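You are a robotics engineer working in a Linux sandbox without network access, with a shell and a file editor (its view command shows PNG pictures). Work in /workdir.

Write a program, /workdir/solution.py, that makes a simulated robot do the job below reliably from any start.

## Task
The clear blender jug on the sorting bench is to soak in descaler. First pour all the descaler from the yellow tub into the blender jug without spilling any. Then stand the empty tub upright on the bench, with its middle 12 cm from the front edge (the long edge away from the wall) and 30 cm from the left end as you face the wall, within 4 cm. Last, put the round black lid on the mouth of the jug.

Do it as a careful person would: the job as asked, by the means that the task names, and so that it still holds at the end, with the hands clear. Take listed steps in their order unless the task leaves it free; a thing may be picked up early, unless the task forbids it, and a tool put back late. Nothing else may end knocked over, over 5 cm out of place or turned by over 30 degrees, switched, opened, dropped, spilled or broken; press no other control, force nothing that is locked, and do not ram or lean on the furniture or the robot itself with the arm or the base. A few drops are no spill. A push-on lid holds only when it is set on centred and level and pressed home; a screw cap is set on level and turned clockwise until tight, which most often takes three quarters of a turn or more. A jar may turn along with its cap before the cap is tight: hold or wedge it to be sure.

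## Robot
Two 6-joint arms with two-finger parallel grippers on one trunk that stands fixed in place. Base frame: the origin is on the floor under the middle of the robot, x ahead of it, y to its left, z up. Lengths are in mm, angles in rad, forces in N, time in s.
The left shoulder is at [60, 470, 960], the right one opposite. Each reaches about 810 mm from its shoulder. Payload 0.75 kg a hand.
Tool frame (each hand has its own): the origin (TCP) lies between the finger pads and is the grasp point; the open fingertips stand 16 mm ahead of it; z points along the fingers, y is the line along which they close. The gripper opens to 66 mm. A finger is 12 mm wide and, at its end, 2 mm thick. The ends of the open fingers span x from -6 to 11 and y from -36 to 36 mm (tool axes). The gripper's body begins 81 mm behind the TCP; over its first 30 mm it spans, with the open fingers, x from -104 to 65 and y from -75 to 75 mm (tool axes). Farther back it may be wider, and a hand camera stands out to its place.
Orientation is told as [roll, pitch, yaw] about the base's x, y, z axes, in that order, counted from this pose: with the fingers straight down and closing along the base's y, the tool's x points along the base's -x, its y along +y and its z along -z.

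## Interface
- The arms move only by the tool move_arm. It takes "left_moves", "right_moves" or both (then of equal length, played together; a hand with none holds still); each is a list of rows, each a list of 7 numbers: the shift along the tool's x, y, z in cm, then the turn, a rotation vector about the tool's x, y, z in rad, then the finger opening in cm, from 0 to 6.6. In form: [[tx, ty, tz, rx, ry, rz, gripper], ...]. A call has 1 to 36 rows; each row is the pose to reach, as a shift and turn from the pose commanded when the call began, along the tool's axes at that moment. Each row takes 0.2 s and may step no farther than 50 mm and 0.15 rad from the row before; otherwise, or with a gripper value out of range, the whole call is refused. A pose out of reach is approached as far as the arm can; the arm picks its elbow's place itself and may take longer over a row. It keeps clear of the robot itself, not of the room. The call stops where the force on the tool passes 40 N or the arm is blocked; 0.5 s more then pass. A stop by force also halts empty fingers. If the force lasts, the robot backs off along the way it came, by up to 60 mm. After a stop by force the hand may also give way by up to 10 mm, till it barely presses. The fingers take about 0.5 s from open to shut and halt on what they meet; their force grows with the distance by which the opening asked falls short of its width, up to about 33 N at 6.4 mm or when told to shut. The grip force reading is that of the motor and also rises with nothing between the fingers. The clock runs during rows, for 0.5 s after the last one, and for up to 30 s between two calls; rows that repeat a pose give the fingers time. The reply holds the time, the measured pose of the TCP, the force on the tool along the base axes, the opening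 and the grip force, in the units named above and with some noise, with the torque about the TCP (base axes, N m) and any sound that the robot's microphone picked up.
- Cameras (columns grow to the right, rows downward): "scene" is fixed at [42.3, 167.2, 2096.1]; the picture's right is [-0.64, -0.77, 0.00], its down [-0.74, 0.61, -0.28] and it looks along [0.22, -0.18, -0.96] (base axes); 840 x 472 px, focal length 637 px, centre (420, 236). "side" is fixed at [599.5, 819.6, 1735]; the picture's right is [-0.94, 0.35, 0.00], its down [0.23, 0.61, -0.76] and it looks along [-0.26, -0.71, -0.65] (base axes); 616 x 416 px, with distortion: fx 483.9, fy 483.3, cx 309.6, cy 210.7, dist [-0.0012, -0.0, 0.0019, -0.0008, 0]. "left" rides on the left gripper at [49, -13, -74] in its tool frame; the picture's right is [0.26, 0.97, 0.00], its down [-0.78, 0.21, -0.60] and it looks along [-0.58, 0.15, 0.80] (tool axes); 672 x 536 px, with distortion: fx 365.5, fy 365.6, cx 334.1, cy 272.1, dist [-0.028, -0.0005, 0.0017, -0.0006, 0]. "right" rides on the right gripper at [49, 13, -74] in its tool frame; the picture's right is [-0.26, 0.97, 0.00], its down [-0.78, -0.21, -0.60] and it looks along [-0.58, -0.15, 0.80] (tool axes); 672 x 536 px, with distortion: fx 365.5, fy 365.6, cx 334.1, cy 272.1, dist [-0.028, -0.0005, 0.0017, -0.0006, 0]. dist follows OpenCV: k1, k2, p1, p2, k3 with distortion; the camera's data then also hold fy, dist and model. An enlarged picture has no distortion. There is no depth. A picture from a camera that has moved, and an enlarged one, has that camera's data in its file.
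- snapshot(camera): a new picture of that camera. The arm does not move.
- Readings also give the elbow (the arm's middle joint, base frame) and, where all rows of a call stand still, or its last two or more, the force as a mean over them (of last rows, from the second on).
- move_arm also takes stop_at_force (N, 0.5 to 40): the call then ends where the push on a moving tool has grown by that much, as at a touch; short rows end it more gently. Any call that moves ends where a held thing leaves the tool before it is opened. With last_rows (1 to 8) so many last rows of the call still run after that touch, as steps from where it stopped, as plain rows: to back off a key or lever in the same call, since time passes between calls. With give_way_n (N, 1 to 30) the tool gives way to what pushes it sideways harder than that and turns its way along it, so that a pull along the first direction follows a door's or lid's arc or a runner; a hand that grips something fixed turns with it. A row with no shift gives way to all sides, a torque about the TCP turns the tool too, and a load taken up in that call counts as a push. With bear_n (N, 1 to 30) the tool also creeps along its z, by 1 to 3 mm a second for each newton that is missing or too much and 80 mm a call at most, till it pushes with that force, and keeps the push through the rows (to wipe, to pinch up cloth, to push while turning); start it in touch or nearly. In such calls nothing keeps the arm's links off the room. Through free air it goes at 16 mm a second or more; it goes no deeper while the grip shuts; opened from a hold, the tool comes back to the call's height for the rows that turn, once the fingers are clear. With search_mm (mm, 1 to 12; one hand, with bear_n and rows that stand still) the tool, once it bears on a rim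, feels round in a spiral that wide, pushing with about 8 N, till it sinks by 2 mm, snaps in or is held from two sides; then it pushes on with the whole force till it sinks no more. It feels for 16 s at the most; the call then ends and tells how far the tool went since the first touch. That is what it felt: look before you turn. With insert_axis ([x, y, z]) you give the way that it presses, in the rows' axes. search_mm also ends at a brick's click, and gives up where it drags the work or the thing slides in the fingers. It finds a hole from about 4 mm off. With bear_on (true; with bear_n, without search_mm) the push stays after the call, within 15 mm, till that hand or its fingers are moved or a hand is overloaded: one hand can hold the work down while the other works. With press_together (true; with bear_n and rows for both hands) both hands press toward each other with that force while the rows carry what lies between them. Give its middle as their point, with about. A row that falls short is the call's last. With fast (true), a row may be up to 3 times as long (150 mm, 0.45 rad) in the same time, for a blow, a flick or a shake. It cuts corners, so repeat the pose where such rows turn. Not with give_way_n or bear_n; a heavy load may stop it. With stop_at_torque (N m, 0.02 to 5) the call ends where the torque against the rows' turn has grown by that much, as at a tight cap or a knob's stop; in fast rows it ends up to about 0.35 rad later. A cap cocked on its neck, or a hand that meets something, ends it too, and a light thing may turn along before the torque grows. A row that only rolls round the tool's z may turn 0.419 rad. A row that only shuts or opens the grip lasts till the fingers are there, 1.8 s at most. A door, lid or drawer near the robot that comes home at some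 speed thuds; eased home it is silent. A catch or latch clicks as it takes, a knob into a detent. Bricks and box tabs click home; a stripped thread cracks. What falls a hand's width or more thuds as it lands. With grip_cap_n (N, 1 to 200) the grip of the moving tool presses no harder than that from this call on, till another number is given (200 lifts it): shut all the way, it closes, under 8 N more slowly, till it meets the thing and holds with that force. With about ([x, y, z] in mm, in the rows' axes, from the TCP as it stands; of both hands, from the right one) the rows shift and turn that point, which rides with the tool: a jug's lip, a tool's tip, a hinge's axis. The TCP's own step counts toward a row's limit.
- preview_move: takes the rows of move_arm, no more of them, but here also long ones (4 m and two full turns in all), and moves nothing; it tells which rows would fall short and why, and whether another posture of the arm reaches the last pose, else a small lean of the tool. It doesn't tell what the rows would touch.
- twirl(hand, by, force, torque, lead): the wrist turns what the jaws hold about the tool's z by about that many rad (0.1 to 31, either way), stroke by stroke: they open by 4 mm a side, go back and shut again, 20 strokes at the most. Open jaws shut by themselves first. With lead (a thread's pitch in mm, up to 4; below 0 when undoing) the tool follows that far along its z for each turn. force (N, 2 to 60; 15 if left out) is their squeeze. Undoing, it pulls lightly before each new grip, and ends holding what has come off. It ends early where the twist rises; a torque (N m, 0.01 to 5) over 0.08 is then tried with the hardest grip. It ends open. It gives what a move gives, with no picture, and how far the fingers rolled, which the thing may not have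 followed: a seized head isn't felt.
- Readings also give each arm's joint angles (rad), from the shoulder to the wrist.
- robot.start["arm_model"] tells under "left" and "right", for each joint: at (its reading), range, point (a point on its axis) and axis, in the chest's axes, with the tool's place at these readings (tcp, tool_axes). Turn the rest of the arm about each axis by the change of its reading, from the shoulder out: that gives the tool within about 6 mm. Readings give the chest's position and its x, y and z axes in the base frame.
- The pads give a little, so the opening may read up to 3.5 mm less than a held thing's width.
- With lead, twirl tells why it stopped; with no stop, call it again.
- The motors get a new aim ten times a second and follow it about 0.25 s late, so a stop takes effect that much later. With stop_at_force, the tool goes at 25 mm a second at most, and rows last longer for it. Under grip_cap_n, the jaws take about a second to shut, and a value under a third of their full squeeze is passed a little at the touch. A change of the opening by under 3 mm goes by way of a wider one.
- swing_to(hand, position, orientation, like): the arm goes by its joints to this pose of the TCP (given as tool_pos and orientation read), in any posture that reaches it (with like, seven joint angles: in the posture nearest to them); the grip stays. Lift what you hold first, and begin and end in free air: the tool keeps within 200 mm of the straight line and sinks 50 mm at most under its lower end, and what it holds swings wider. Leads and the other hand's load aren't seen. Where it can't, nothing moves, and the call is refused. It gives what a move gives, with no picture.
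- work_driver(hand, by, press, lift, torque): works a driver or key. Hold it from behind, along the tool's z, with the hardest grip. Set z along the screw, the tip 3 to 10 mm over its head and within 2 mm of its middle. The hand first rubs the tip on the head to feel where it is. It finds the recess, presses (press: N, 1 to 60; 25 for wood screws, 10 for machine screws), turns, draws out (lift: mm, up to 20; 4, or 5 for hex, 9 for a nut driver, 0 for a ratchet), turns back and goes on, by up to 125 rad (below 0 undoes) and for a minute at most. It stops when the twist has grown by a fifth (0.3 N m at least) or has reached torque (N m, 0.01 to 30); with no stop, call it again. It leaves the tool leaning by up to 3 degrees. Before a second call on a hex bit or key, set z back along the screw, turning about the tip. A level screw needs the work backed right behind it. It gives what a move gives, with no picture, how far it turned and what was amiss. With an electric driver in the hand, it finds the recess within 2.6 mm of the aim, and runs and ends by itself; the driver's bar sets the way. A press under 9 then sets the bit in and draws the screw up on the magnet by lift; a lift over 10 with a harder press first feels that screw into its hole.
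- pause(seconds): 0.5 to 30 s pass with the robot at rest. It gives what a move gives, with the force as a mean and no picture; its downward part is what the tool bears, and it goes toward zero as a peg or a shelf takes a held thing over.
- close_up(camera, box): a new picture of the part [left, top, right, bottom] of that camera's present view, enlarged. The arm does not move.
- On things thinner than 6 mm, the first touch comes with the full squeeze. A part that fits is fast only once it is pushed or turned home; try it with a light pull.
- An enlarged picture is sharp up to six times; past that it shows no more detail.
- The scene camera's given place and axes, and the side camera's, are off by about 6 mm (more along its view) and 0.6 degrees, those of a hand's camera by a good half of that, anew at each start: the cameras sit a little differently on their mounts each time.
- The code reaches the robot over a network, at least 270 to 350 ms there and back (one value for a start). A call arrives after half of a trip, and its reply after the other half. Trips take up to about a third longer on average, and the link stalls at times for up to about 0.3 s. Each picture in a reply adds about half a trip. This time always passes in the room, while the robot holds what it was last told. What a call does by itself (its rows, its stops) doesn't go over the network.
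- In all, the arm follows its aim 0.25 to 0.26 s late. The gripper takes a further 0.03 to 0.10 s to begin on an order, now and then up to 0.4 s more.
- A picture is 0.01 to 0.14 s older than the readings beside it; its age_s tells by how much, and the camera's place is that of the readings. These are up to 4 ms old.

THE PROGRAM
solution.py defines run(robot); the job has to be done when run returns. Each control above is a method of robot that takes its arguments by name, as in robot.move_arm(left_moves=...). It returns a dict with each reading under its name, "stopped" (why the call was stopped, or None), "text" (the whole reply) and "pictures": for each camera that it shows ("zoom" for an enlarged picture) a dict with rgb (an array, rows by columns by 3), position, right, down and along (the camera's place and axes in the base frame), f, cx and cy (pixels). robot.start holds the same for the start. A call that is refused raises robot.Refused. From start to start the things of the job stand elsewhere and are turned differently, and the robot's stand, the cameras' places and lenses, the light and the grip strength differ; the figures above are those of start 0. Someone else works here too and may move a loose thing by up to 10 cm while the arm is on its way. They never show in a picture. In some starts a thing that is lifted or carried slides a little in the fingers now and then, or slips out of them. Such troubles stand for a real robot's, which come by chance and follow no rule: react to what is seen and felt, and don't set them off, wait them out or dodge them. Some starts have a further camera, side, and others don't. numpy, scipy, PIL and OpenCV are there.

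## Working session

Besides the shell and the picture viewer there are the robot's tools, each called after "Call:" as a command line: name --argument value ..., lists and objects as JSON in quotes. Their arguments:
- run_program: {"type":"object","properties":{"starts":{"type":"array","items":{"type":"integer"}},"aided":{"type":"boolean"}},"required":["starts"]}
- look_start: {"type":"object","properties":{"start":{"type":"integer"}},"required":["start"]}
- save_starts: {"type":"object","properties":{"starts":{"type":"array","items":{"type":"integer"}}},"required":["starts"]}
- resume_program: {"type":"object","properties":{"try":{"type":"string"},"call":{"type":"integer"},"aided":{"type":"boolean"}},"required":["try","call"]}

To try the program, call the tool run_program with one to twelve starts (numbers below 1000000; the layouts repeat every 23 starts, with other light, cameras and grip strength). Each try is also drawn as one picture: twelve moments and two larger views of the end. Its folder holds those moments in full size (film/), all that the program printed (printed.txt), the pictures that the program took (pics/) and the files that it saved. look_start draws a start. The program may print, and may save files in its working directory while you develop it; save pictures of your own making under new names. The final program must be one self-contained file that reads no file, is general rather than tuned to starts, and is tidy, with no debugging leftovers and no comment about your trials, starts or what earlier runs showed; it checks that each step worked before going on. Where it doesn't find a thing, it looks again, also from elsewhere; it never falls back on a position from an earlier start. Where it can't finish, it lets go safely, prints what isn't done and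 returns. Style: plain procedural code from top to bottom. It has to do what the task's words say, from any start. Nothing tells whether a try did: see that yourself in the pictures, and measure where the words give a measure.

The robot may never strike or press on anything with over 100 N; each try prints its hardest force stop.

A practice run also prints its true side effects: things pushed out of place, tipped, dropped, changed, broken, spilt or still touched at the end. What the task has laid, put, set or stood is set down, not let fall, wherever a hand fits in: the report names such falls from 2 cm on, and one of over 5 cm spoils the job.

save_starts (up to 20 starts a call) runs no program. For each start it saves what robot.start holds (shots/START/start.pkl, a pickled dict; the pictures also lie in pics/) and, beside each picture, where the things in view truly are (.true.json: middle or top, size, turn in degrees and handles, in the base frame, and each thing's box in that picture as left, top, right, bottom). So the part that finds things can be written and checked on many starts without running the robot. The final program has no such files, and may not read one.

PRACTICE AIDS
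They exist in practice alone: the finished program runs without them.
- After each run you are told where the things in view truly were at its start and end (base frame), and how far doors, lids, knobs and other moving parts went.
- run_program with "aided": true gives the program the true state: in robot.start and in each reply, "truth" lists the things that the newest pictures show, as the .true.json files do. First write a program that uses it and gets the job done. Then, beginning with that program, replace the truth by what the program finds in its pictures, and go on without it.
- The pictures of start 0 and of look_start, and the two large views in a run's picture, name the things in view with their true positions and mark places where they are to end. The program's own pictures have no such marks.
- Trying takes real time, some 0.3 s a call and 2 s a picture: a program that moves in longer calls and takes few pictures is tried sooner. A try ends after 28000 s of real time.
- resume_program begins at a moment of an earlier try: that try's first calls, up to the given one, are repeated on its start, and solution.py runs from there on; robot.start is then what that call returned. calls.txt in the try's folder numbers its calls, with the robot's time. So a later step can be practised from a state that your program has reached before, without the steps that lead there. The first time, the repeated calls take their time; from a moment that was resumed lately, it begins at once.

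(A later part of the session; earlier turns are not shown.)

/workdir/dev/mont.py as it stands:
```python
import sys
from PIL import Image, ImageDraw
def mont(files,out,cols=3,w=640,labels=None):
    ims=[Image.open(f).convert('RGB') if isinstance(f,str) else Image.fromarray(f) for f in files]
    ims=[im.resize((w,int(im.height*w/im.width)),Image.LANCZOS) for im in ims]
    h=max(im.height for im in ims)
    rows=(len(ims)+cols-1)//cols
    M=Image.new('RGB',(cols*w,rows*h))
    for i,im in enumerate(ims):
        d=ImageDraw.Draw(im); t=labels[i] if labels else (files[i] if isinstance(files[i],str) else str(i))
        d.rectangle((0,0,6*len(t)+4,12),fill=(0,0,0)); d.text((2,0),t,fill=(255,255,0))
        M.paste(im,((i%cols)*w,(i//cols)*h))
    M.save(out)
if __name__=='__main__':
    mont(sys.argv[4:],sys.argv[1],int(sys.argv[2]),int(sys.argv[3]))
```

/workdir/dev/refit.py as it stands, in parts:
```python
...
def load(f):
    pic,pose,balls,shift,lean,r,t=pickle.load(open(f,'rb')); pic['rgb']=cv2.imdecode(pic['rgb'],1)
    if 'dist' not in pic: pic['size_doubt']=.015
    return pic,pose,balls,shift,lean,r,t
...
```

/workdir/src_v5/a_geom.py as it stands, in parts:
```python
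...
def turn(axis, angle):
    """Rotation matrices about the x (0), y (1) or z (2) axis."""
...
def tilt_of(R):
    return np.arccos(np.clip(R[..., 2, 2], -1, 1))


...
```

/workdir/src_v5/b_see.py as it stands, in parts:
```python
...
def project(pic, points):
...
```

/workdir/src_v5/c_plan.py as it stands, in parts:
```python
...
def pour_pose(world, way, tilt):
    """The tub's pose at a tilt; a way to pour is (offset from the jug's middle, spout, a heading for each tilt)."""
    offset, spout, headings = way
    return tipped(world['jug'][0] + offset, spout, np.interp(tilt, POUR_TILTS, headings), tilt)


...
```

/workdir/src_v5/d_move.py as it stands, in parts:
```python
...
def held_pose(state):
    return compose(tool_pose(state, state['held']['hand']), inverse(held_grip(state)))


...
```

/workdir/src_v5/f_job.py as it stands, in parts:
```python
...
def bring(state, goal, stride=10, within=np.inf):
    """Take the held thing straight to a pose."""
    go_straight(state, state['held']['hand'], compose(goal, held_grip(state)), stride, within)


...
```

```bash
cd /workdir; sed -n 76,100p runs/023_start26/log.txt | cut -c1-190; cat runs/023_start26/printed.txt | head; ls runs/023_start26/film; cat src/b_see.py | sed -n 1,215p
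```

```text
== empty_tub #36
== tip #36
   #37 right n36 t102.1 [ 290.7   11.1 1235.4] miss [-5.6 -0.8  7.2] 1.3 F [-1.5  0.3  3.4] w 2.5 32.6 
   #38 right n36 t110.1 [ 328.9  -26.4 1205.3] miss [ 2.3 -2.2  1.4] 0.8 F [-0.5 -0.9  4.2] w 2.3 32.7 
 fit #40 tub hand q 0.43 n 50 d [ 0.7 -0.3 -0.3] [ 0. -0. -0.] at [ 46.3 -63.1  16.1] tilt 131.7 TRUE [ 358.   35. 1183.] yaw 40.0 tilt 103
 fit #40 tub hand q 0.73 n 50 d [ 1.2 -1.  -1.1] [ 0.   0.2 -0.1] at [ 46.8 -63.8  15.3] tilt 131.5 TRUE [ 358.   35. 1183.] yaw 40.0 tilt 103
 fit #40 tub hand q 1.00 n 49 d [ 0.7 -1.4 -0.7] [ 0.2  0.6 -0.2] at [ 46.3 -64.2  15.7] tilt 131.0 TRUE [ 358.   35. 1183.] yaw 40.0 tilt 103
check_hold True: held tub [ 336.4   48.4 1173.9] tilt 103.7 TRUE [ 358.   35. 1183.] yaw 40.0 tilt 103 bias [ 1.2 -4.1  1.3] shift [ -8.1 -10.7   0. ]
 fit #41 tub scene q 1.00 n 144 d [ 18.5 -14.6  -0.1] [ 0.1 -0.5 -4.9] at [ 354.9   33.9 1173.8] tilt 103.5 TRUE [ 358.   35. 1182.] yaw 40.0 tilt 103
align_scene True: held tub [ 336.4   48.4 1173.9] tilt 103.7 TRUE [ 358.   35. 1182.] yaw 40.0 tilt 103 bias [ 1.2 -4.1  1.3] shift [-26.6   3.9   0. ]
   #42 right n3 t118.3 [ 330.5  -23.  1207.9] miss [ 1.9  3.  -4.2] 0.5 F [ -0.7  -2.  -11.6] w 2.3 32.7 
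   #43 right n3 t119.7 [ 325.8  -25.3 1213.6] miss [-2.8  0.7  1.5] 0.5 F [11.  11.6 -6.6] w 2.3 32.8 
== tip #43
   #44 right n24 t125.3 [ 271.1   35.1 1238.8] miss [ 3.7 -2.3 -2.7] 0.3 F [  1.3  -0.9 -10.8] w 2.3 33.1 
   #45 right n24 t130.9 [ 214.5   97.2 1232.8] miss [-0.9 -2.1  6.8] 0.8 F [-14.6 -27.3 -21.4] w 2.3 33.1 
 fit #46 tub hand q 1.00 n 52 d [1.  0.6 1.4] [-0.   0.2  0. ] at [ 47.3 -63.6  17.1] tilt 130.8 TRUE [ 271.  108. 1192.] yaw 20.0 tilt 16
check_hold True: held tub [ 273.6  109.8 1178.7] tilt 14.7 TRUE [ 271.  108. 1192.] yaw 20.0 tilt 16 bias [ 1.2 -4.1  1.3] shift [-26.6   3.9   0. ]
liquid False
== stand_tub #47
== put_down #47
== carry #47
   #48 right n3 t133.5 [ 213.8   97.  1239.9] miss [-0.7 -0.2  1.1] 0.1 F [-12.9 -25.2 -21. ] w 2.3 33.2 
   #49 right n26 t147.5 [ 315.9  -37.5 1180.9] miss [-3.9  1.2 -8.6] 1.4 F [-4.5 -3.9 -4.9] w 2.3 33.2 
   #50 right n26 t153.5 [494.1 -11.9 986.7] miss [ 3.7  3.  11. ] 1.1 F [2.9 3.5 5.5] w 2.3 32.9 
 fit #51 tub hand q 1.00 n 54 d [0.7 0.4 1. ] [-0.   0.1  0. ] at [ 48.  -63.1  18.2] tilt 130.8 TRUE [552. -54. 947.] yaw -20.0 tilt 2
real 1297 s, calls 146
00_0s.png
01_36s.png
02_55s.png
03_81s.png
04_102s.png
05_125s.png
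06_166s.png
07_189s.png
08_215s.png
09_260s.png
10_289s.png
11_308s.png

# ---------------------------------------------------------------- pictures

def project(pic, points):
    d = points - np.array(pic['position'])
    depth = np.maximum(d @ pic['along'], 1e-3)
    x, y = d @ pic['right'] / depth, d @ pic['down'] / depth
    if pic.get('dist') is not None:
        k1, k2, p1, p2, k3 = pic['dist']
        r2 = np.minimum(x * x + y * y, 4)
        gain = 1 + k1 * r2 + k2 * r2 ** 2 + k3 * r2 ** 3
        x, y = x * gain + 2 * p1 * x * y + p2 * (r2 + 2 * x * x), y * gain + p1 * (r2 + 2 * y * y) + 2 * p2 * x * y
    return np.stack([pic['cx'] + pic['f'] * x, pic['cy'] + pic.get('fy', pic['f']) * y], -1)


def carried(pic, pose):
    """The picture with its camera, given in the frame of a pose, in the outer frame."""
    axes = {axis: pose[1] @ pic[axis] for axis in ('right', 'down', 'along')}
    return dict(pic, position=pose[0] + pose[1] @ pic['position'], **axes)


def sample(image, uv):
    """The image's values at the pixel places uv; not a number outside it."""
    if image.ndim == 3:
        return np.stack([sample(image[..., k], uv) for k in range(image.shape[2])], -1)
    return ndimage.map_coordinates(image, [uv[..., 1] - .5, uv[..., 0] - .5], order=1, cval=np.nan)


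def smooth(pic, sigma=.7):
    return cv2.GaussianBlur(pic['rgb'].astype(np.float32), (0, 0), sigma)


def yellowness(rgb):
    low, high = np.minimum(rgb[..., 0], rgb[..., 1]), np.maximum(rgb[..., 0], rgb[..., 1])
    return (2 * low - high - rgb[..., 2]) / (low + 12)


def tones(rgb):
    """Log brightness, redness and lack of blue: the last two hardly change with light and shade."""
    log = np.log(rgb + 5)
    return np.stack([log.mean(-1), log[..., 0] - log[..., 1], log[..., 1] - log[..., 2]], -1)


def hidden(eye, points, balls):
    """Which points lie behind one of the balls (centres, radii)."""
    ray, to_ball = points - eye, balls[0] - eye
    along, square = unit(ray) @ to_ball.T, (to_ball ** 2).sum(1)
    ahead = (along > 0) & (along < np.linalg.norm(ray, axis=-1)[..., None]) & (square > balls[1] ** 2)
    return (ahead & (square - along ** 2 < balls[1] ** 2)).any(-1)


def silhouette(pic, pose, boxes, shape, to_pixels):
    """A mask of the boxes as they fall on the bench's plane, seen from the camera."""
    eye, mask = np.array(pic['position']), np.zeros(shape, np.uint8)
    for box in boxes:
        ray = place(pose, box_corners(*box)) - eye
        corners = to_pixels(eye + ray * (BENCH_Z - eye[2]) / ray[:, 2:])
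        cv2.fillConvexPoly(mask, cv2.convexHull(np.round(corners).astype(np.int32)), 1)
    return mask > 0


# ---------------------------------------------------------------- fitting a thing's outline to a picture

def prism_outline(eye, edge, bottom, top, rounding, taper=0.):
    """Outline points of an upright prism seen from eye, with the direction that leads out of the outline.

    Its bottom and top edges are rounded by the two radii in rounding, and its bottom edge is drawn in by taper.
    """
    (points, out), low, high = edge, bottom + rounding[0], top - rounding[1]
    facing = np.sum((eye - points) * out, 1) > 0
    lower, upper = facing != (eye[2] < low), facing != (eye[2] > high)
    X = [(points - (rounding[0] + taper) * out + low * UP)[lower], (points - rounding[1] * out + high * UP)[upper]]
    along, away = [np.cross(UP, out[lower]), np.cross(UP, out[upper])], [out[lower] - UP, out[upper] + UP]
    heights = np.arange(low + .5, high, .5)[:, None]
    for i in np.nonzero(facing != np.roll(facing, 1))[0]:
        X.append((points[i] + points[i - 1]) / 2 - taper * (high - heights) / (high - low) * out[i] + heights * UP)
        along.append(UP + 0 * heights)
        away.append(out[i] + 0 * heights)
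    radii = np.concatenate([np.full((len(part), 1), radius) for part, radius in zip(X, [*rounding] + [0] * len(X))])
    X, along, away = np.concatenate(X), np.concatenate(along), np.concatenate(away)
    normal = unit(np.cross(along, X - eye))
    normal *= np.sign(np.sum(normal * away, 1))[:, None]
    return X + radii * normal, normal


def tub_outline(eye):
    return prism_outline(eye, ring(*TUB_HALF, TUB_CORNER), 0, TUB_HEIGHT, (8, 0))


def lid_outline(eye):
    """The edges of the lid's flange and skirt and, from near by, of its knob, whose foot merges with its mirror image."""
    def steepness(X):
        return np.arctan2(eye[2] - X[:, 2], np.sum((eye - X) * unit(X * (1 - UP)), 1))

    flange = prism_outline(eye, ring(*[LID_RADIUS] * 3), LID_SKIRT, LID_FLANGE, (0, 8), 2.5)
    skirt = prism_outline(eye, ring(*[LID_RADIUS - 14] * 3), 0, LID_SKIRT, (0, 0))
    knob = prism_outline(eye, ring(*[KNOB_RADIUS] * 3, .4), LID_FLANGE + 2.5, LID_HEIGHT, (0, 3.5), 1)
    behind_knob = hidden(eye, flange[0], (LID_FLANGE * UP[None], np.array([KNOB_RADIUS + 2])))
    shown = np.r_[~behind_knob & ((flange[0][:, 2] > LID_SKIRT) | (steepness(flange[0]) > .75)),
                  (skirt[0][:, 2] == 0) & (steepness(skirt[0]) < .75),
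                  ((knob[0][:, 2] > LID_FLANGE + 2.5) | (unit(knob[0] * (1 - UP)) @ unit(eye) < .55)) & (eye[2] < 500)]
    return np.r_[flange[0], skirt[0], knob[0]][shown], np.r_[flange[1], skirt[1], knob[1]][shown]


def rim_outline(eye):
    """The part of the jug's rim that is not seen against the jug's own wall."""
    points, out = ring(*[JUG_RADIUS] * 3)
    points = points + JUG_HEIGHT * UP
    clear = np.sum(unit(eye - points) * out, 1) < .05
    return points[clear], out[clear]


def cone_outline(eye):
    points, out = ring(*[JUG_CONE[0]] * 3)
    return points + JUG_CONE[1] * UP, out


def finger_outline(eye, opening):
    """The edges of the fingers that stand out in the hand's own camera."""
    X, normals = [], []
    for mirror in ([1, 1, 1], [1, -1, 1]):
        middle = np.array([0, opening / 2 + 5, -15]) * mirror
        for start, end in (FINGER_EDGES + [0, opening / 2, 0]) * mirror:
            X.append(np.linspace(start, end, 40)[3:-3])
            normal = unit(np.cross(end - start, X[-1] - eye))
            normals.append(normal * np.sign(np.sum((X[-1] - middle) * normal, 1))[:, None])
    return np.concatenate(X), np.concatenate(normals)


def yellow_step(inside, outside):
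    """How much a change of colour looks like the edge of the tub, which pales where it is seen at a slant."""
    drop = yellowness(inside) - yellowness(outside)
    return np.where(yellowness(inside) > .15, np.minimum(drop, .6), 0) * 5


def dark_step(inside, outside):
    """How much a change of colour looks like the edge of a black thing."""
    change = tones(outside) - tones(inside)
    light = np.maximum(change[..., 0], -.5 * change[..., 0])
    colourless = np.linalg.norm(tones(inside)[..., 1:], axis=-1) < .45
    return (1.5 * light + 3 * np.linalg.norm(change[..., 1:], axis=-1)) * colourless


def glass_step(inside, outside):
    """How much a change of colour looks like the edge of greyish glass."""
    change = tones(outside) - tones(inside)
    return 12 * (change[..., 1] + change[..., 2])


def steel_step(inside, outside):
    return 2 * (tones(inside) - tones(outside))[..., 0]


# For each feature: its outline, the look of its edge, and how much of the outline a good fit must have on edges.
FEATURES = {'tub': (tub_outline, yellow_step, .55), 'lid': (lid_outline, dark_step, .5),
            'cone': (cone_outline, steel_step, .7), 'rim': (rim_outline, glass_step, .55)}


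def outline_in_view(pic, pose, outline, balls):
    """Evenly spread outline points that the picture can show, in the thing's frame, and their normals in the picture."""
    X, normal = outline(pose[1].T @ (pic['position'] - pose[0]))
    uv = project(pic, place(pose, X))
    across = project(pic, place(pose, X + .1 * normal)) - uv
    size = np.array(pic['rgb'].shape[1::-1])
    shown = np.sort(np.unique(uv // 6 @ [1, size[0]], return_index=True)[1])
    shown = shown[(uv[shown] > 6).all(1) & (uv[shown] < size - 6).all(1)]
    shown = shown[~hidden(pic['position'], place(pose, X[shown]), balls)]
    return X[shown], unit(across[shown])


def moved(pose, pivot, change):
    """The pose shifted by change[:3] and turned by change[3:6] about its point pivot."""
    R = rotation(change[..., 3:6]) @ pose[1]
    return pose[0] + change[..., :3] + pose[1] @ pivot - R @ pivot, R


def fit(pic, pose, outline, step, balls, shift, lean):
    """Fit an outline to the picture's edges, near a pose that is known to about shift (mm) and lean (rad).

    Returns the pose and the share of the visible outline that lies on an edge of the right kind.
    """
    def pixels(X, change):
        grown = X + change[..., None, 6:] * (X - pivot * UP)
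        return project(pic, place(moved(pose, pivot, change), grown))

    spread = np.r_[np.broadcast_to(shift, 3), np.broadcast_to(lean, 3), pic.get('size_doubt', EXACT / 10)]
    X, across = outline_in_view(pic, pose, outline, balls)
    if len(X) < 15:
        return pose, 0.
    pivot = X.mean(0)
    pixel = np.linalg.norm(place(pose, X) - pic['position'], axis=1).mean() / pic['f']
    rgb, rng = smooth(pic), np.random.default_rng(0)

    # A random search, narrowing round the best tries, brings the outline close to the edges.
    change, scatter = np.zeros(7), np.diag(spread ** 2)
    for gap in np.maximum(spread[:2].max() * np.array([.4, .3, .2, .12, .08]) / pixel, 2):
        X, across = outline_in_view(pic, moved(pose, pivot, change), outline, balls)
        if len(X) < 15:
            return pose, 0.
        X, across = X[::1 + len(X) // 80], across[::1 + len(X) // 80]
        tries = rng.multivariate_normal(change, scatter, 1000)
        uv, blurred = pixels(X, tries), smooth(pic, gap / 2)
        score = np.tanh(np.nan_to_num(step(sample(blurred, uv - gap * across), sample(blurred, uv + gap * across))))
        best = tries[np.argsort(.003 * ((tries / spread) ** 2).sum(1) - score.mean(1))[:25]]
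        change, scatter = best[:8].mean(0), np.cov(best.T) + np.diag((.04 * spread) ** 2)

    # Least squares on the nearest edges then settles it.
    for window in (max(3 / pixel, 3), max(1.5 / pixel, 3), 3):
        X, across = outline_in_view(pic, moved(pose, pivot, change), outline, balls)
        if len(X) < 15:
            return pose, 0.
        uv, offsets = pixels(X, change), np.arange(-window - 2, window + 2.1, .25)
        colours = sample(rgb, uv[:, None] + offsets[:, None] * across[:, None])
        strength = np.nan_to_num(step(colours[:, :-16], colours[:, 16:]))
        slope = np.nan_to_num(np.linalg.norm(colours[:, 4:-12] - colours[:, 12:-4], axis=-1))
```

```bash
cd /workdir; sed -n 215,402p src/b_see.py; for s in 0 1 2 4 5 6 8 11 12 13 14 26; do echo -n "$s: "; ls shots/$s/pics | grep -c side; done; grep -h 'pour rating' runs/02[123]*/log.txt | tr '\n' ' '
```

```text
        slope = np.nan_to_num(np.linalg.norm(colours[:, 4:-12] - colours[:, 12:-4], axis=-1))
        edge = (np.maximum(strength, 0) * slope).argmax(1)
        found = strength[np.arange(len(X)), edge] > .3
        target = uv + offsets[8 + edge][:, None] * across
        width = max(1.5, window / 2, .5 / pixel)
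        for _ in range(4):
            miss = np.sum((pixels(X, change + np.r_[np.zeros((1, 7)), 1e-4 * np.eye(7)]) - target) * across, -1)
            jacobian = (miss[1:] - miss[0]) / 1e-4
            weighted = jacobian * found / (1 + (miss[0] / width) ** 2) ** 2 / (2 * width) ** 2
            change = change - np.linalg.solve(weighted @ jacobian.T + np.diag(spread ** -2),
                                              weighted @ miss[0] + change / spread ** 2)
    return moved(pose, pivot, change), float(np.mean(found & (np.abs(miss[0]) < max(2, 1 / pixel))))


def match(pic, feature, pose, balls, shift, lean=EXACT, widen=False):
    """The pose in which a feature shows near the given one, or None. After a poor fit, a better one is sought farther off."""
    outline, step, merit = FEATURES[feature]
    best = None
    for wider in (1, 1.4, 2, 3.5)[:4 if widen else 3]:
        found, quality = fit(pic, pose, outline, step, balls, np.multiply(shift, wider), np.multiply(lean, wider))
        if quality - .08 * (wider - 1) > merit:
            best, merit = found, quality - .08 * (wider - 1)
        if merit > .75:
            break
    return best


def shows_liquid(pic, tub, balls):
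    """Whether enough of the tub's floor is in view and looks grey, as it does through the descaler."""
    eye = place(inverse(tub), pic['position'][None])[0]
    floor = np.array([[x, y, TUB_WALL] for x in range(-55, 56, 5) for y in range(-40, 41, 5)])
    at_rim = floor + (eye - floor) * (TUB_HEIGHT - TUB_WALL) / (eye[2] - TUB_WALL)
    floor = place(tub, floor[(np.abs(at_rim[:, :2]) < TUB_HALF - 10).all(1)])
    floor = floor[~hidden(pic['position'], floor, balls)]
    return len(floor) > 40 and np.median(yellowness(sample(smooth(pic), project(pic, floor)))) < .3


def share_in_view(eye, feature, pose, balls):
    points = place(pose, FEATURES[feature][0](pose[1].T @ (eye - pose[0]))[0])
    return 1 - hidden(eye, points, balls).mean()


# ---------------------------------------------------------------- finding things in a picture of the whole bench

def plan_view(pic, frame, half, cell):
    """The picture laid on a level plane: its colours, and where each cell lies. Rows run along the frame's x."""
    x, y = np.meshgrid(np.arange(-half[0], half[0] + 1, cell), np.arange(-half[1], half[1] + 1, cell), indexing='ij')
    points = frame[0] + np.stack([x, y, 0 * x], -1) @ frame[1].T
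    return sample(smooth(pic), project(pic, points)), points


def disc_mean(values, inner, outer, cell):
    """The mean of the known values in a ring round each cell; not a number where few are known."""
    r = np.hypot(*np.mgrid[-outer:outer + 1:cell, -outer:outer + 1:cell])
    kernel = ((r >= inner) & (r <= outer)).astype(np.float64)
    total, count = (cv2.filter2D(v, -1, kernel / kernel.sum(), borderType=cv2.BORDER_CONSTANT)
                    for v in (np.nan_to_num(values).astype(np.float64), np.isfinite(values).astype(np.float64)))
    return np.where(count > .3, total / np.maximum(count, .3), np.nan)


def best_cells(score, least, margin=0):
    """The cells of the highest peaks of a score, best first; they lie at least margin cells from its border."""
    score = np.nan_to_num(score, nan=-np.inf)
    peaks = np.argwhere((score == ndimage.maximum_filter(score, 15)) & (score > least))
    peaks = [tuple(cell) for cell in peaks if (cell >= margin).all() and (cell + margin < score.shape).all()]
    return sorted(peaks, key=lambda cell: -score[cell])[:3]


def find_tub(pic):
    """The upright tub's rough pose: the yellow patch that best matches its outline."""
    frame, half, cell = on_bench((550, 0)), (450, 700), 4
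    rgb, points = plan_view(pic, frame, half, cell)
    yellow = np.nan_to_num(yellowness(rgb))
    labels, count = ndimage.label(cv2.dilate((yellow > max(.25, .55 * np.sort(yellow, None)[-100])).astype(np.uint8), None))
    eye, box = np.array(pic['position']), (np.r_[2 - TUB_HALF, 0], np.r_[TUB_HALF - 2, TUB_HEIGHT])
    best, tub = .6, None
    for label in np.nonzero(np.bincount(labels.ravel())[1:] > 100)[0] + 1:
        patch = np.zeros(labels.shape, np.uint8)
        cv2.fillConvexPoly(patch, cv2.convexHull(np.argwhere(labels == label)[:, ::-1].astype(np.int32)), 1)
        patch = cv2.erode(patch, None) > 0
        ray = points[patch].mean(0) - eye
        middle = eye + ray * (BENCH_Z + .55 * TUB_HEIGHT - eye[2]) / ray[2]
        for yaw in np.radians(np.arange(0, 180, 4)):
            pose = on_bench(middle, yaw)
            mask = silhouette(pic, pose, [box], patch.shape, lambda p: ((p - points[0, 0]) / cell)[:, 1::-1])
            overlap = (mask & patch).sum() / (mask | patch).sum()
            if overlap > best:
                best, tub = overlap, pose
    return tub


def wood_tone(pic, near):
    """The bench's tones, from the warm-coloured surroundings of a point on it."""
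    rgb, points = plan_view(pic, on_bench(near), (170, 170), 4)
    tone = tones(rgb)[(np.linalg.norm(points - near, axis=-1) > 90) & (yellowness(rgb) < .3)]
    warmth = tone[:, 1] + tone[:, 2]
    low, high = np.percentile(warmth, [35, 75])
    return np.median(tone[(warmth >= low) & (warmth <= high)], 0)


def woodness(rgb, wood):
    off = tones(rgb) - wood
    off[..., 0] = np.maximum(off[..., 0] - .15, -.3 * off[..., 0])
    return np.exp(-((off / [.25, .06, .14]) ** 2).sum(-1) / 2)


def wood_edge(rgb, wood):
    """For each row, the share of its cells where the wood of the rows before it ends."""
    rgb = ndimage.uniform_filter1d(np.nan_to_num(rgb), 15, axis=1)
    tone = tones(rgb)
    change = np.linalg.norm((np.roll(tone, -1, 0) - np.roll(tone, 1, 0)) * [1, 3, 3], axis=-1)
    return (change / (change + .08) * np.roll(woodness(rgb, wood), 3, 0) * np.roll(rgb[..., 0] > 0, -2, 0)).mean(1)


def find_bench(pic, wood):
    """The bench top's pose: the rectangle of its size that holds the most wood, set on its front and side edges."""
    best, bench = .1, None
    for yaw in np.radians(np.arange(-81, 82, 3)):
        frame = on_bench((550, 0), yaw)
        rgb, points = plan_view(pic, frame, BENCH_HALF + 450, 10)
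        score = ndimage.uniform_filter(np.nan_to_num(woodness(rgb, wood) - .3), np.round(BENCH_HALF / 5), mode='constant')
        if score.max() > best:
            best, bench = score.max(), (points[best_cells(score, 0)[0]], frame[1])
    if bench is None:
        return None
    best, rough, slack = .4, bench, 90
    bench = None
    for yaw in np.radians(np.arange(-5, 5.1, .5)):
        frame = rough[0], rough[1] @ turn(2, yaw)
        rgb, _ = plan_view(pic, frame, BENCH_HALF + slack, 2)
        lengthwise, crosswise = rgb[:, slack // 2:-slack // 2], rgb[slack // 2:-slack // 2].swapaxes(0, 1)
        depth = wood_edge(lengthwise[::-1], wood)[::-1][:slack + 1] + .3 * wood_edge(lengthwise, wood)[-slack - 1:]
        width = wood_edge(crosswise[::-1], wood)[::-1][:slack + 1] + wood_edge(crosswise, wood)[-slack - 1:]
        if depth[3:-3].max() + width[3:-3].max() > best:
            best = depth[3:-3].max() + width[3:-3].max()
            bench = compose(frame, (np.r_[depth[3:-3].argmax(), width[3:-3].argmax(), 0] * 2. - (slack - 6) * (1 - UP),
                                    np.eye(3)))
    return bench


def bench_view(pic, bench, height, balls):
    """A plan view over the bench at a height, with what the arms and the breaker board hide marked as unknown."""
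    rgb, points = plan_view(pic, shifted(bench, height * UP), BENCH_HALF, 4)
    eye = np.array(pic['position'])
    grow = (BENCH_Z + height - eye[2]) / (BENCH_Z - eye[2])
    board = silhouette(pic, bench, [BOARD_BOX], rgb.shape[:2],
                       lambda p: ((eye + (p - eye) * grow - points[0, 0]) @ bench[1] / 4)[:, 1::-1])
    rgb[board | hidden(eye, points, balls)] = np.nan
    return rgb, points


def likely_jugs(pic, bench, balls):
    """Rough places of the jug, the likeliest first: its bright steel cone shows in a dark ring."""
    rgb, points = bench_view(pic, bench, JUG_CONE[1], balls)
    light = tones(rgb)[..., 0]
    around = disc_mean(light, 34, 48, 4)
    uneven = np.sqrt(np.maximum(disc_mean(light ** 2, 34, 48, 4) - around ** 2, 0))
    score = np.minimum(disc_mean(light, 0, 16, 4), disc_mean(light, 16, 24, 4)) - around - uneven
    return [on_bench(points[cell]) for cell in best_cells(score, .15, 6)]


def handle_yaw(pic, jug):
    """The way the jug's black handle points."""
    yaws, light = np.radians(np.arange(0, 360, 3)), tones(smooth(pic))[..., 0]
    beside = [sample(light, project(pic, place((jug[0], turn(2, yaws + by)), JUG_HANDLE))) for by in (0, -.25, .25)]
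    return yaws[np.nan_to_num(np.minimum(beside[1], beside[2]) - beside[0] * 1.3).mean(1).argmax()]


def likely_lids(pic, bench, wood, balls):
    """Rough places of the lid, the likeliest first: a dark, colourless disc with wood round it."""
    rgb, points = bench_view(pic, bench, 20, balls)
    off = tones(rgb) - wood
    black = np.clip(-(off[..., 1] + off[..., 2]) / (.5 * wood[1:].sum()), 0, 1) * np.clip(-off[..., 0] / .4, 0, 1)
    inside = np.minimum(disc_mean(black, 0, 40, 4), disc_mean(black, 40, 68, 4))
    return [on_bench(points[cell]) for cell in best_cells(inside - disc_mean(black, 80, 100, 4), .25, 4)]


def find_scale(pic, bench, wood, balls, things):
    """The scale's pose: its outline covers the part of the bench where neither wood nor another thing shows."""
    rgb, points = bench_view(pic, bench, 0, balls)
    value = np.nan_to_num(.5 - woodness(rgb, wood))
    for thing in things:
        value[np.linalg.norm(points - thing[0], axis=-1) < 90] = 0
    poses = [compose(bench, (np.array([x, y, 0.]), np.eye(3))) for x in range(-180, 111, 6) for y in range(-300, 301, 6)]
    totals = [value[silhouette(pic, pose, SCALE_BOXES, value.shape,
                               lambda p: ((p - points[0, 0]) @ bench[1] / 4)[:, 1::-1])].sum() for pose in poses]
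    return poses[np.argmax(totals)] if max(totals) > 500 else None

0: 3
1: 3
2: 3
4: 3
5: 3
6: 3
8: 3
11: 3
12: 3
13: 3
14: 3
26: 3
pour rating 0.69 pour rating 0.53 pour rating 0.87 pour rating 0.98 pour rating 0.70 pour rating 0.51 pour rating 0.98 pour rating 0.51 pour rating 0.52 pour rating 0.94 pour rating 0.51 pour rating 0.45 pour rating 0.95 pour rating 0.95 pour rating 0.90 pour rating 0.95 pour rating 0.95 pour rating 0.95 pour rating 0.57 pour rating 0.15 
```

```bash
cd /workdir; grep -H 'pour rating' runs/023*/log.txt; cat > dev/exp_save.py <<'EOF'
import sys,pickle; sys.path.insert(0,'/workdir/dev')
import harness as H, main as M
class Stop(BaseException): pass
def stop(state,way):
    s={k:v for k,v in state.items() if k!='robot'}
    pickle.dump((s,way,H.N[0]),open('state.pkl','wb')); print('saved at call',H.N[0]); raise Stop
M.empty_tub=stop
def run(robot):
    try: H.run(robot)
    except Stop: pass
EOF
cat > solution.py <<'EOF'
import sys; sys.path.insert(0,'/workdir/dev')
from exp_save import run
EOF
```

```text
runs/023_start11/log.txt:pour rating 0.94
runs/023_start12/log.txt:pour rating 0.51
runs/023_start13/log.txt:pour rating 0.45
runs/023_start14/log.txt:pour rating 0.95
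runs/023_start15/log.txt:pour rating 0.95
runs/023_start15/log.txt:pour rating 0.90
runs/023_start17/log.txt:pour rating 0.95
runs/023_start20/log.txt:pour rating 0.95
runs/023_start21/log.txt:pour rating 0.95
runs/023_start25/log.txt:pour rating 0.57
runs/023_start26/log.txt:pour rating 0.15
```

Call:
run_program --starts '[12,14]' --aided true

```text
start 12: the program ran to its end; ended at 98 s after 36 calls; force stops 0; side effects: cell bin is still touched; cell bin does not stay where it was left; picture: runs/024_start12/film.png
truly, at the start (base frame, mm): flat cell tub middle [330.0, -149.0, 900.0], turned 31.0 degrees; blender jug middle [308.0, 68.0, 963.0], turned 172.0 degrees; sorting bench top [480.0, -220.0, 860.0], turned -90.0 degrees; blender lid middle [638.0, -97.0, 879.0], turned 166.0 degrees; scrap scale tare button middle [283.0, -450.0, 924.0], slid to -0.0 (shut 0.0, open 2.0); scrap scale middle [387.0, -390.0, 990.0], turned -90.0 degrees; breaker board till switch middle [646.0, -355.0, 1235.0], turned to 44.0 degrees (shut 0.0, open 44.0); breaker board test switch middle [646.0, -305.0, 1235.0], turned to 44.0 degrees (shut 0.0, open 44.0); breaker board motors switch middle [646.0, -255.0, 1235.0], turned to 44.0 degrees (shut 0.0, open 44.0); breaker board video switch middle [646.0, -205.0, 1235.0], turned to 44.0 degrees (shut 0.0, open 44.0)
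truly, at the end (base frame, mm): flat cell tub middle [389.0, 16.0, 1172.0], turned 100.0 degrees; blender jug middle [308.0, 68.0, 963.0], turned 172.0 degrees; sorting bench top [480.0, -220.0, 860.0], turned -90.0 degrees; blender lid middle [638.0, -97.0, 879.0], turned 166.0 degrees; breaker board main switch middle [646.0, -105.0, 1235.0], turned to 44.0 degrees (shut 0.0, open 44.0); breaker board desk switch middle [646.0, -155.0, 1235.0], turned to 44.0 degrees (shut 0.0, open 44.0); breaker board video switch middle [646.0, -205.0, 1235.0], turned to 44.0 degrees (shut 0.0, open 44.0); breaker board motors switch middle [646.0, -255.0, 1235.0], turned to 44.0 degrees (shut 0.0, open 44.0); breaker board test switch middle [646.0, -305.0, 1235.0], turned to 44.0 degrees (shut 0.0, open 44.0); breaker board till switch middle [646.0, -355.0, 1235.0], turned to 44.0 degrees (shut 0.0, open 44.0); ball bearing middle [547.0, 114.0, 864.0], turned -6.0 degrees
truly, parts that move: scrap scale tare button slides from 0 (shut) to 2 (open) mm: -0 at the start, -0 to -0 on the way, -0 at the end; breaker board till switch turns from 0 (shut) to 44 (open) degrees: 44 at the start, 44 to 44 on the way, 44 at the end; breaker board test switch turns from 0 (shut) to 44 (open) degrees: 44 at the start, 44 to 44 on the way, 44 at the end; breaker board motors switch turns from 0 (shut) to 44 (open) degrees: 44 at the start, 44 to 44 on the way, 44 at the end; breaker board video switch turns from 0 (shut) to 44 (open) degrees: 44 at the start, 44 to 44 on the way, 44 at the end; breaker board main switch turns from 0 (shut) to 44 (open) degrees: 44 at the start, 44 to 44 on the way, 44 at the end; breaker board desk switch turns from 0 (shut) to 44 (open) degrees: 44 at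 the start, 44 to 44 on the way, 44 at the end
saved at call 36

start 14: the program ran to its end; ended at 97 s after 36 calls; force stops 0; side effects: cell bin is still touched; picture: runs/024_start14/film.png
truly, at the start (base frame, mm): flat cell tub middle [368.0, -44.0, 900.0], turned 138.0 degrees; blender jug middle [315.0, 134.0, 963.0], turned -173.0 degrees; sorting bench top [480.0, -120.0, 860.0], turned -90.0 degrees; blender lid middle [582.0, 83.0, 879.0], turned 18.0 degrees; scrap scale tare button middle [269.0, -350.0, 924.0], slid to -0.0 (shut 0.0, open 2.0); scrap scale middle [373.0, -290.0, 990.0], turned -90.0 degrees; breaker board till switch middle [646.0, -255.0, 1235.0], turned to 44.0 degrees (shut 0.0, open 44.0); breaker board test switch middle [646.0, -205.0, 1235.0], turned to 44.0 degrees (shut 0.0, open 44.0)
truly, at the end (base frame, mm): flat cell tub middle [263.0, 151.0, 1177.0], turned 127.0 degrees; blender jug middle [315.0, 134.0, 963.0], turned -173.0 degrees; sorting bench top [480.0, -120.0, 860.0], turned -90.0 degrees; blender lid middle [582.0, 83.0, 879.0], turned 18.0 degrees; scrap scale tare button middle [269.0, -350.0, 924.0], slid to -0.0 (shut 0.0, open 2.0); scrap scale middle [373.0, -290.0, 990.0], turned -90.0 degrees; breaker board till switch middle [646.0, -255.0, 1235.0], turned to 44.0 degrees (shut 0.0, open 44.0); breaker board main switch middle [646.0, -5.0, 1235.0], turned to 44.0 degrees (shut 0.0, open 44.0); breaker board desk switch middle [646.0, -55.0, 1235.0], turned to 44.0 degrees (shut 0.0, open 44.0); breaker board test switch middle [646.0, -205.0, 1235.0], turned to 44.0 degrees (shut 0.0, open 44.0)
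truly, parts that move: scrap scale tare button slides from 0 (shut) to 2 (open) mm: -0 at the start, -0 to -0 on the way, -0 at the end; breaker board till switch turns from 0 (shut) to 44 (open) degrees: 44 at the start, 44 to 44 on the way, 44 at the end; breaker board test switch turns from 0 (shut) to 44 (open) degrees: 44 at the start, 44 to 44 on the way, 44 at the end; breaker board main switch turns from 0 (shut) to 44 (open) degrees: 44 at the start, 44 to 44 on the way, 44 at the end; breaker board desk switch turns from 0 (shut) to 44 (open) degrees: 44 at the start, 44 to 44 on the way, 44 at the end; breaker board video switch turns from 0 (shut) to 44 (open) degrees: 44 at the start, 44 to 44 on the way, 44 at the end; breaker board motors switch turns from 0 (shut) to 44 (open) degrees: 44 at the start, 44 to 44 on the way, 44 at the end
saved at call 36
```

```bash
cd /workdir; ls runs/024_start14 runs/024_start12 | tr '\n' ' '; tail -12 runs/024_start14/log.txt | cut -c1-190; ls runs/024_start14/pics | head -30 | tr '\n' ' '; ls shots/14/pics shots/26/pics
```

```text
runs/024_start12: calls.txt film film.png fit000_fingers.jpg fit000_fingers.pkl fit002_tub.jpg fit002_tub.pkl fit003_cone.jpg fit003_cone.pkl fit003_rim.jpg fit003_rim.pkl fit004_lid.jpg fit004_lid.pkl fit007_tub.jpg fit007_tub.pkl fit008_tub.jpg fit008_tub.pkl fit012_tub.jpg fit012_tub.pkl fit014_tub.jpg fit014_tub.pkl fit016_tub.jpg fit016_tub.pkl fit019_tub.jpg fit019_tub.pkl fit021_tub.jpg fit021_tub.pkl fit022_tub.jpg fit022_tub.pkl fit026_tub.jpg fit026_tub.pkl fit027_tub.jpg fit027_tub.pkl fit028_cone.jpg fit028_cone.pkl fit028_rim.jpg fit028_rim.pkl fit032_tub.jpg fit032_tub.pkl fit033_tub.jpg fit033_tub.pkl fit034_cone.jpg fit034_cone.pkl fit034_rim.jpg fit034_rim.pkl log.txt pics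 printed.txt solution.py state.pkl  runs/024_start14: calls.txt film film.png fit000_fingers.jpg fit000_fingers.pkl fit002_tub.jpg fit002_tub.pkl fit003_cone.jpg fit003_cone.pkl fit003_rim.jpg fit003_rim.pkl fit004_lid.jpg fit004_lid.pkl fit007_tub.jpg fit007_tub.pkl fit008_tub.jpg fit008_tub.pkl fit012_tub.jpg fit012_tub.pkl fit014_tub.jpg fit014_tub.pkl fit016_tub.jpg fit016_tub.pkl fit019_tub.jpg fit019_tub.pkl fit022_tub.jpg fit022_tub.pkl fit023_tub.jpg fit023_tub.pkl fit028_tub.jpg fit028_tub.pkl fit029_tub.jpg fit029_tub.pkl fit030_cone.jpg fit030_cone.pkl fit030_rim.jpg fit030_rim.pkl fit033_tub.jpg fit033_tub.pkl fit034_tub.jpg fit034_tub.pkl fit035_cone.jpg fit035_cone.pkl fit035_rim.jpg fit035_rim.pkl log.txt pics printed.txt solution.py state.pkl  fit #30 rim scene q 0.94 n 51 d [-0.   1.9 -0. ] [ 0.  0. -0.] at [335.9 128.8 963. ] tilt 0.0 TRUE [339.8 137.  963. ] yaw -173.0 tilt 0
   #31 left n3 t89.3 [ 220.   110.  1207.1] miss [0.8 1.1 0.7] 0.3 F [  5.5 -15.4  11.6] w 2.5 33.6 
== tip #31
   #32 left n13 t92.7 [ 247.3  121.5 1228.2] miss [-0.4  2.2  1.5] 0.2 F [ -9.8   8.8 -17. ] w 2.5 32.8 
 fit #33 tub hand q 0.95 n 40 d [-0.2  0.  -0.3] [0.  0.3 0. ] at [18.8 47.8 24.3] tilt 143.8 TRUE [ 260.  153. 1179.] yaw 127.0 tilt 36
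check_hold True: held tub [ 258.   145.3 1177.8] tilt 34.9 TRUE [ 260.  153. 1179.] yaw 127.0 tilt 36 bias [-0.3  2.  -0.7] shift [ 0.8 -3.7  0. ]
 fit #34 tub scene q 0.89 n 117 d [-2.6 -1.3 -1.1] [-2.1 -0.1 -0.7] at [ 255.4  144.  1176.7] tilt 35.6 TRUE [ 260.  152. 1179.] yaw 127.0 tilt 36
align_scene True: held tub [ 258.   145.3 1177.8] tilt 34.9 TRUE [ 260.  152. 1179.] yaw 127.0 tilt 36 bias [-0.3  2.  -0.7] shift [ 3.4 -2.4  0. ]
== jug_has_stayed #34
 fit #35 cone scene q 1.00 n 55 d [ 0.  -1.9 -0. ] [ 0.  0. -0.] at [338.5 128.2 963. ] tilt 0.0 TRUE [339.8 137.  963. ] yaw -173.0 tilt 0
 fit #35 rim scene q 0.98 n 47 d [-0.   1.8 -0. ] [ 0.  0. -0.] at [338.5 130.  963. ] tilt 0.0 TRUE [339.8 137.  963. ] yaw -173.0 tilt 0
   #36 left n3 t96.8 [ 251.   119.6 1226.3] miss [ 1.  -0.9 -0.1] 0.2 F [ 0.  -1.   4.3] w 2.5 32.7 
000_left.json 000_left.png 000_right.json 000_right.png 000_scene.json 000_scene.png 000_side.json 000_side.png 001_scene.json 001_scene.png 002_zoom.json 002_zoom.png 003_zoom.json 003_zoom.png 005_zoom.json 005_zoom.png 009_zoom.json 009_zoom.png 010_left.json 010_left.png 015_left.json 015_left.png 018_left.json 018_left.png 020_left.json 020_left.png 024_left.json 024_left.png 027_left.json 027_left.png shots/14/pics:
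000_left.json
000_left.png
000_left.true.json
000_right.json
000_right.png
000_right.true.json
000_scene.json
000_scene.png
000_scene.true.json
000_side.json
000_side.png
000_side.true.json

shots/26/pics:
000_left.json
000_left.png
000_left.true.json
000_right.json
000_right.png
000_right.true.json
000_scene.json
000_scene.png
000_scene.true.json
000_side.json
000_side.png
000_side.true.json
```

```bash
cd /workdir; cat > dev/exp_pour.py <<'EOF'
import sys,pickle,glob,json; sys.path.insert(0,'/workdir/dev')
import numpy as np, harness as H, main as M
from PIL import Image
def run(robot):
    q=open('/workdir/dev/queue.txt').read().splitlines(); open('/workdir/dev/queue.txt','w').write('\n'.join(q[1:]))
    c=dict(ahead=[-20,5,18,22,17,6,2],over=[130,112,92,72,55,39,35],add=0,side=0,up=0,stride=7,stages=[104],pics=0); c.update(eval(q[0])); print(q[0])
    state,way,n=pickle.load(open(f"/workdir/runs/{c['run']}/state.pkl",'rb'))
    spy=H.Spy(robot); H.N[0]=n; state['robot']=spy
    D=[0,30,45,60,75,90,105]
    def tipped(foot,spout,heading,tilt):
        d=np.degrees(tilt)
        lip=np.r_[np.sign([np.cos(spout),np.sin(spout)])*(M.TUB_HALF-3),M.TUB_HEIGHT]
        a=np.interp(d,D,c['ahead'])+c['add']; o=np.interp(d,D,c['over'])+c['up']; s=c['side']
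        R=M.turn(2,heading)@M.turn(1,tilt)@M.turn(2,-spout)
        off=np.stack(np.broadcast_arrays(a*np.cos(heading)-s*np.sin(heading),a*np.sin(heading)+s*np.cos(heading),M.JUG_HEIGHT+o),-1)
        return foot+off-R@lip,R
    M.tipped=tipped
    way=(np.zeros(3),*way[1:])
    lip=np.r_[np.sign([np.cos(way[1]),np.sin(way[1])])*(M.TUB_HALF-3),40]
    print('spout',np.degrees(way[1]),'headings',np.degrees(way[2]))
    def note():
        spy.snapshot(camera='scene'); p=M.held_pose(state); t=H.T['tub'][1]; j=H.T['jug'][1]; a=np.radians(j['yaw'])
        jug=np.array(j['centre'])-25*np.array([np.cos(a),np.sin(a),0]); jug[2]=1065
        h=np.interp(M.tilt_of(p[1]),M.POUR_TILTS,way[2])
        print('tilt %.0f true %s'%(np.degrees(M.tilt_of(p[1])),t['tilt']),'true lip (ahead,side,over)',(np.array(t['centre'])+p[1]@lip-jug)@M.turn(2,h))
    M.bring(state,M.pour_pose(state['world'],way,M.BRINK),within=4); note()
    for k,s in enumerate(c['stages']):
        M.tip(state,way,np.radians(s),c['stride'])
        if c['pics']:
            side=pickle.load(open(f"/workdir/shots/{c['run'][9:]}/start.pkl",'rb'))['pictures']['side']
            u=M.project(side,state['world']['jug'][0]+190*M.UP); hh=np.array([92,62.])
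            Image.fromarray(spy.close_up(camera='side',box=np.r_[u-hh,u+hh].tolist())['pictures']['zoom']['rgb']).save(f'side{k}.png')
        note()
    spy.pause(seconds=3)
EOF
cat > solution.py <<'EOF'
import sys; sys.path.insert(0,'/workdir/dev')
from exp_pour import run
EOF
cat > dev/queue.txt <<'EOF'
dict(run='024_start14',stages=[50,58,66,74,82,90,104],pics=1)
EOF
```

```text
(no output)
```

Call:
resume_program --try "024_start14" --call 36 --aided true

```text
start 14: the program ran to its end; ended at 133 s after 25 calls; force stops 0; side effects: cell bin tipped; cell bin is still touched; picture: runs/025_start14/film.png
truly, at the start (base frame, mm): flat cell tub middle [368.0, -44.0, 900.0], turned 138.0 degrees; blender jug middle [315.0, 134.0, 963.0], turned -173.0 degrees; sorting bench top [480.0, -120.0, 860.0], turned -90.0 degrees; blender lid middle [582.0, 83.0, 879.0], turned 18.0 degrees; scrap scale tare button middle [269.0, -350.0, 924.0], slid to -0.0 (shut 0.0, open 2.0); scrap scale middle [373.0, -290.0, 990.0], turned -90.0 degrees; breaker board till switch middle [646.0, -255.0, 1235.0], turned to 44.0 degrees (shut 0.0, open 44.0); breaker board test switch middle [646.0, -205.0, 1235.0], turned to 44.0 degrees (shut 0.0, open 44.0)
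truly, at the end (base frame, mm): flat cell tub middle [313.0, 170.0, 1180.0], turned 107.0 degrees; blender jug middle [315.0, 134.0, 963.0], turned -174.0 degrees; sorting bench top [480.0, -120.0, 860.0], turned -90.0 degrees; blender lid middle [582.0, 83.0, 879.0], turned 18.0 degrees; scrap scale tare button middle [269.0, -350.0, 924.0], slid to -0.0 (shut 0.0, open 2.0); scrap scale middle [373.0, -290.0, 990.0], turned -90.0 degrees; breaker board main switch middle [646.0, -5.0, 1235.0], turned to 44.0 degrees (shut 0.0, open 44.0); breaker board desk switch middle [646.0, -55.0, 1235.0], turned to 44.0 degrees (shut 0.0, open 44.0); ball bearing middle [533.0, 214.0, 864.0], turned -6.0 degrees; breaker board video switch middle [646.0, -105.0, 1235.0], turned to 44.0 degrees (shut 0.0, open 44.0); breaker board till switch middle [646.0, -255.0, 1235.0], turned to 44.0 degrees (shut 0.0, open 44.0); breaker board motors switch middle [646.0, -155.0, 1235.0], turned to 44.0 degrees (shut 0.0, open 44.0); breaker board test switch middle [646.0, -205.0, 1235.0], turned to 44.0 degrees (shut 0.0, open 44.0)
truly, parts that move: scrap scale tare button slides from 0 (shut) to 2 (open) mm: -0 at the start, -0 to -0 on the way, -0 at the end; breaker board till switch turns from 0 (shut) to 44 (open) degrees: 44 at the start, 44 to 44 on the way, 44 at the end; breaker board test switch turns from 0 (shut) to 44 (open) degrees: 44 at the start, 44 to 44 on the way, 44 at the end; breaker board main switch turns from 0 (shut) to 44 (open) degrees: 44 at the start, 44 to 44 on the way, 44 at the end; breaker board desk switch turns from 0 (shut) to 44 (open) degrees: 44 at the start, 44 to 44 on the way, 44 at the end; breaker board video switch turns from 0 (shut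) to 44 (open) degrees: 44 at the start, 44 to 44 on the way, 44 at the end; breaker board motors switch turns from 0 (shut) to 44 (open) degrees: 44 at the start, 44 to 44 on the way, 44 at the end
dict(run='024_start14',stages=[50,58,66,74,82,90,104],pics=1)
spout -112.0 headings [20. 20. 20. 20. 20. 20. 20.]
tilt 35 true 36 true lip (ahead,side,over) [  9.5   3.2 106.2]
tilt 50 true 51 true lip (ahead,side,over) [20.3 -0.1 92.4]
tilt 57 true 58 true lip (ahead,side,over) [25.2  0.6 82.7]
tilt 67 true 67 true lip (ahead,side,over) [19.7  1.1 66.4]
tilt 74 true 74 true lip (ahead,side,over) [22.2  0.9 62.2]
tilt 82 true 82 true lip (ahead,side,over) [16.6  2.1 54.5]
tilt 90 true 90 true lip (ahead,side,over) [ 9.9  1.1 44.9]
tilt 104 true 104 true lip (ahead,side,over) [ 8.2  0.8 41.8]
```

```bash
cd /workdir; ls runs/025_start14/film; python3 dev/mont.py out/m1.png 3 520 runs/025_start14/side[0-5].png
```

```text
00_0s.png
01_34s.png
02_43s.png
03_56s.png
04_81s.png
05_93s.png
06_98s.png
07_105s.png
08_113s.png
09_120s.png
10_124s.png
11_133s.png
```

View /workdir/out/m1.png

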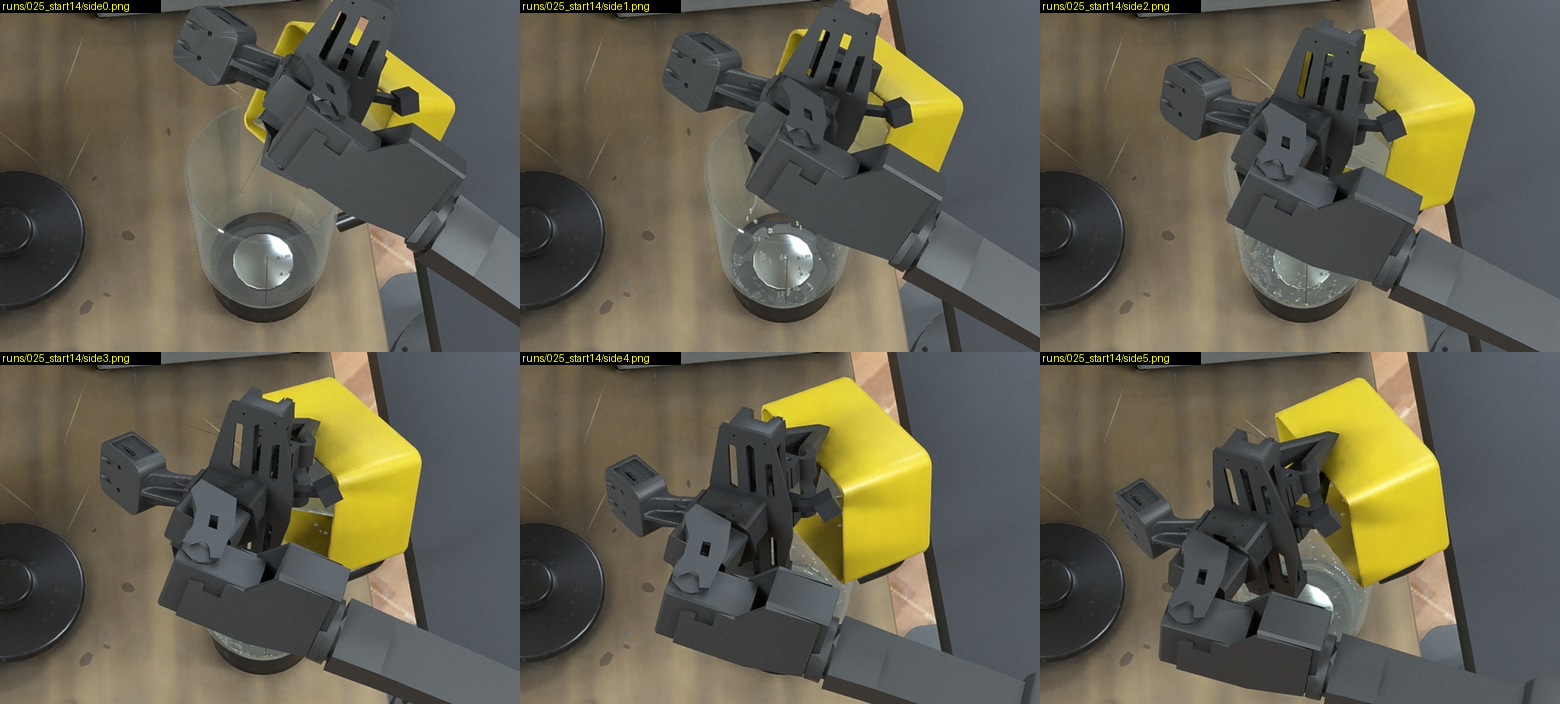

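```bash
cd /workdir; cat > dev/queue.txt <<'EOF'
dict(run='024_start14',ahead=[-20,-10,0,0,0,0,0],add=30)
dict(run='024_start14',ahead=[-20,-10,0,0,0,0,0],add=42)
dict(run='024_start14',ahead=[0,0,0,0,0,0,0],add=-30)
dict(run='024_start14',ahead=[0,0,0,0,0,0,0],add=-50)
EOF
```

```text
(no output)
```

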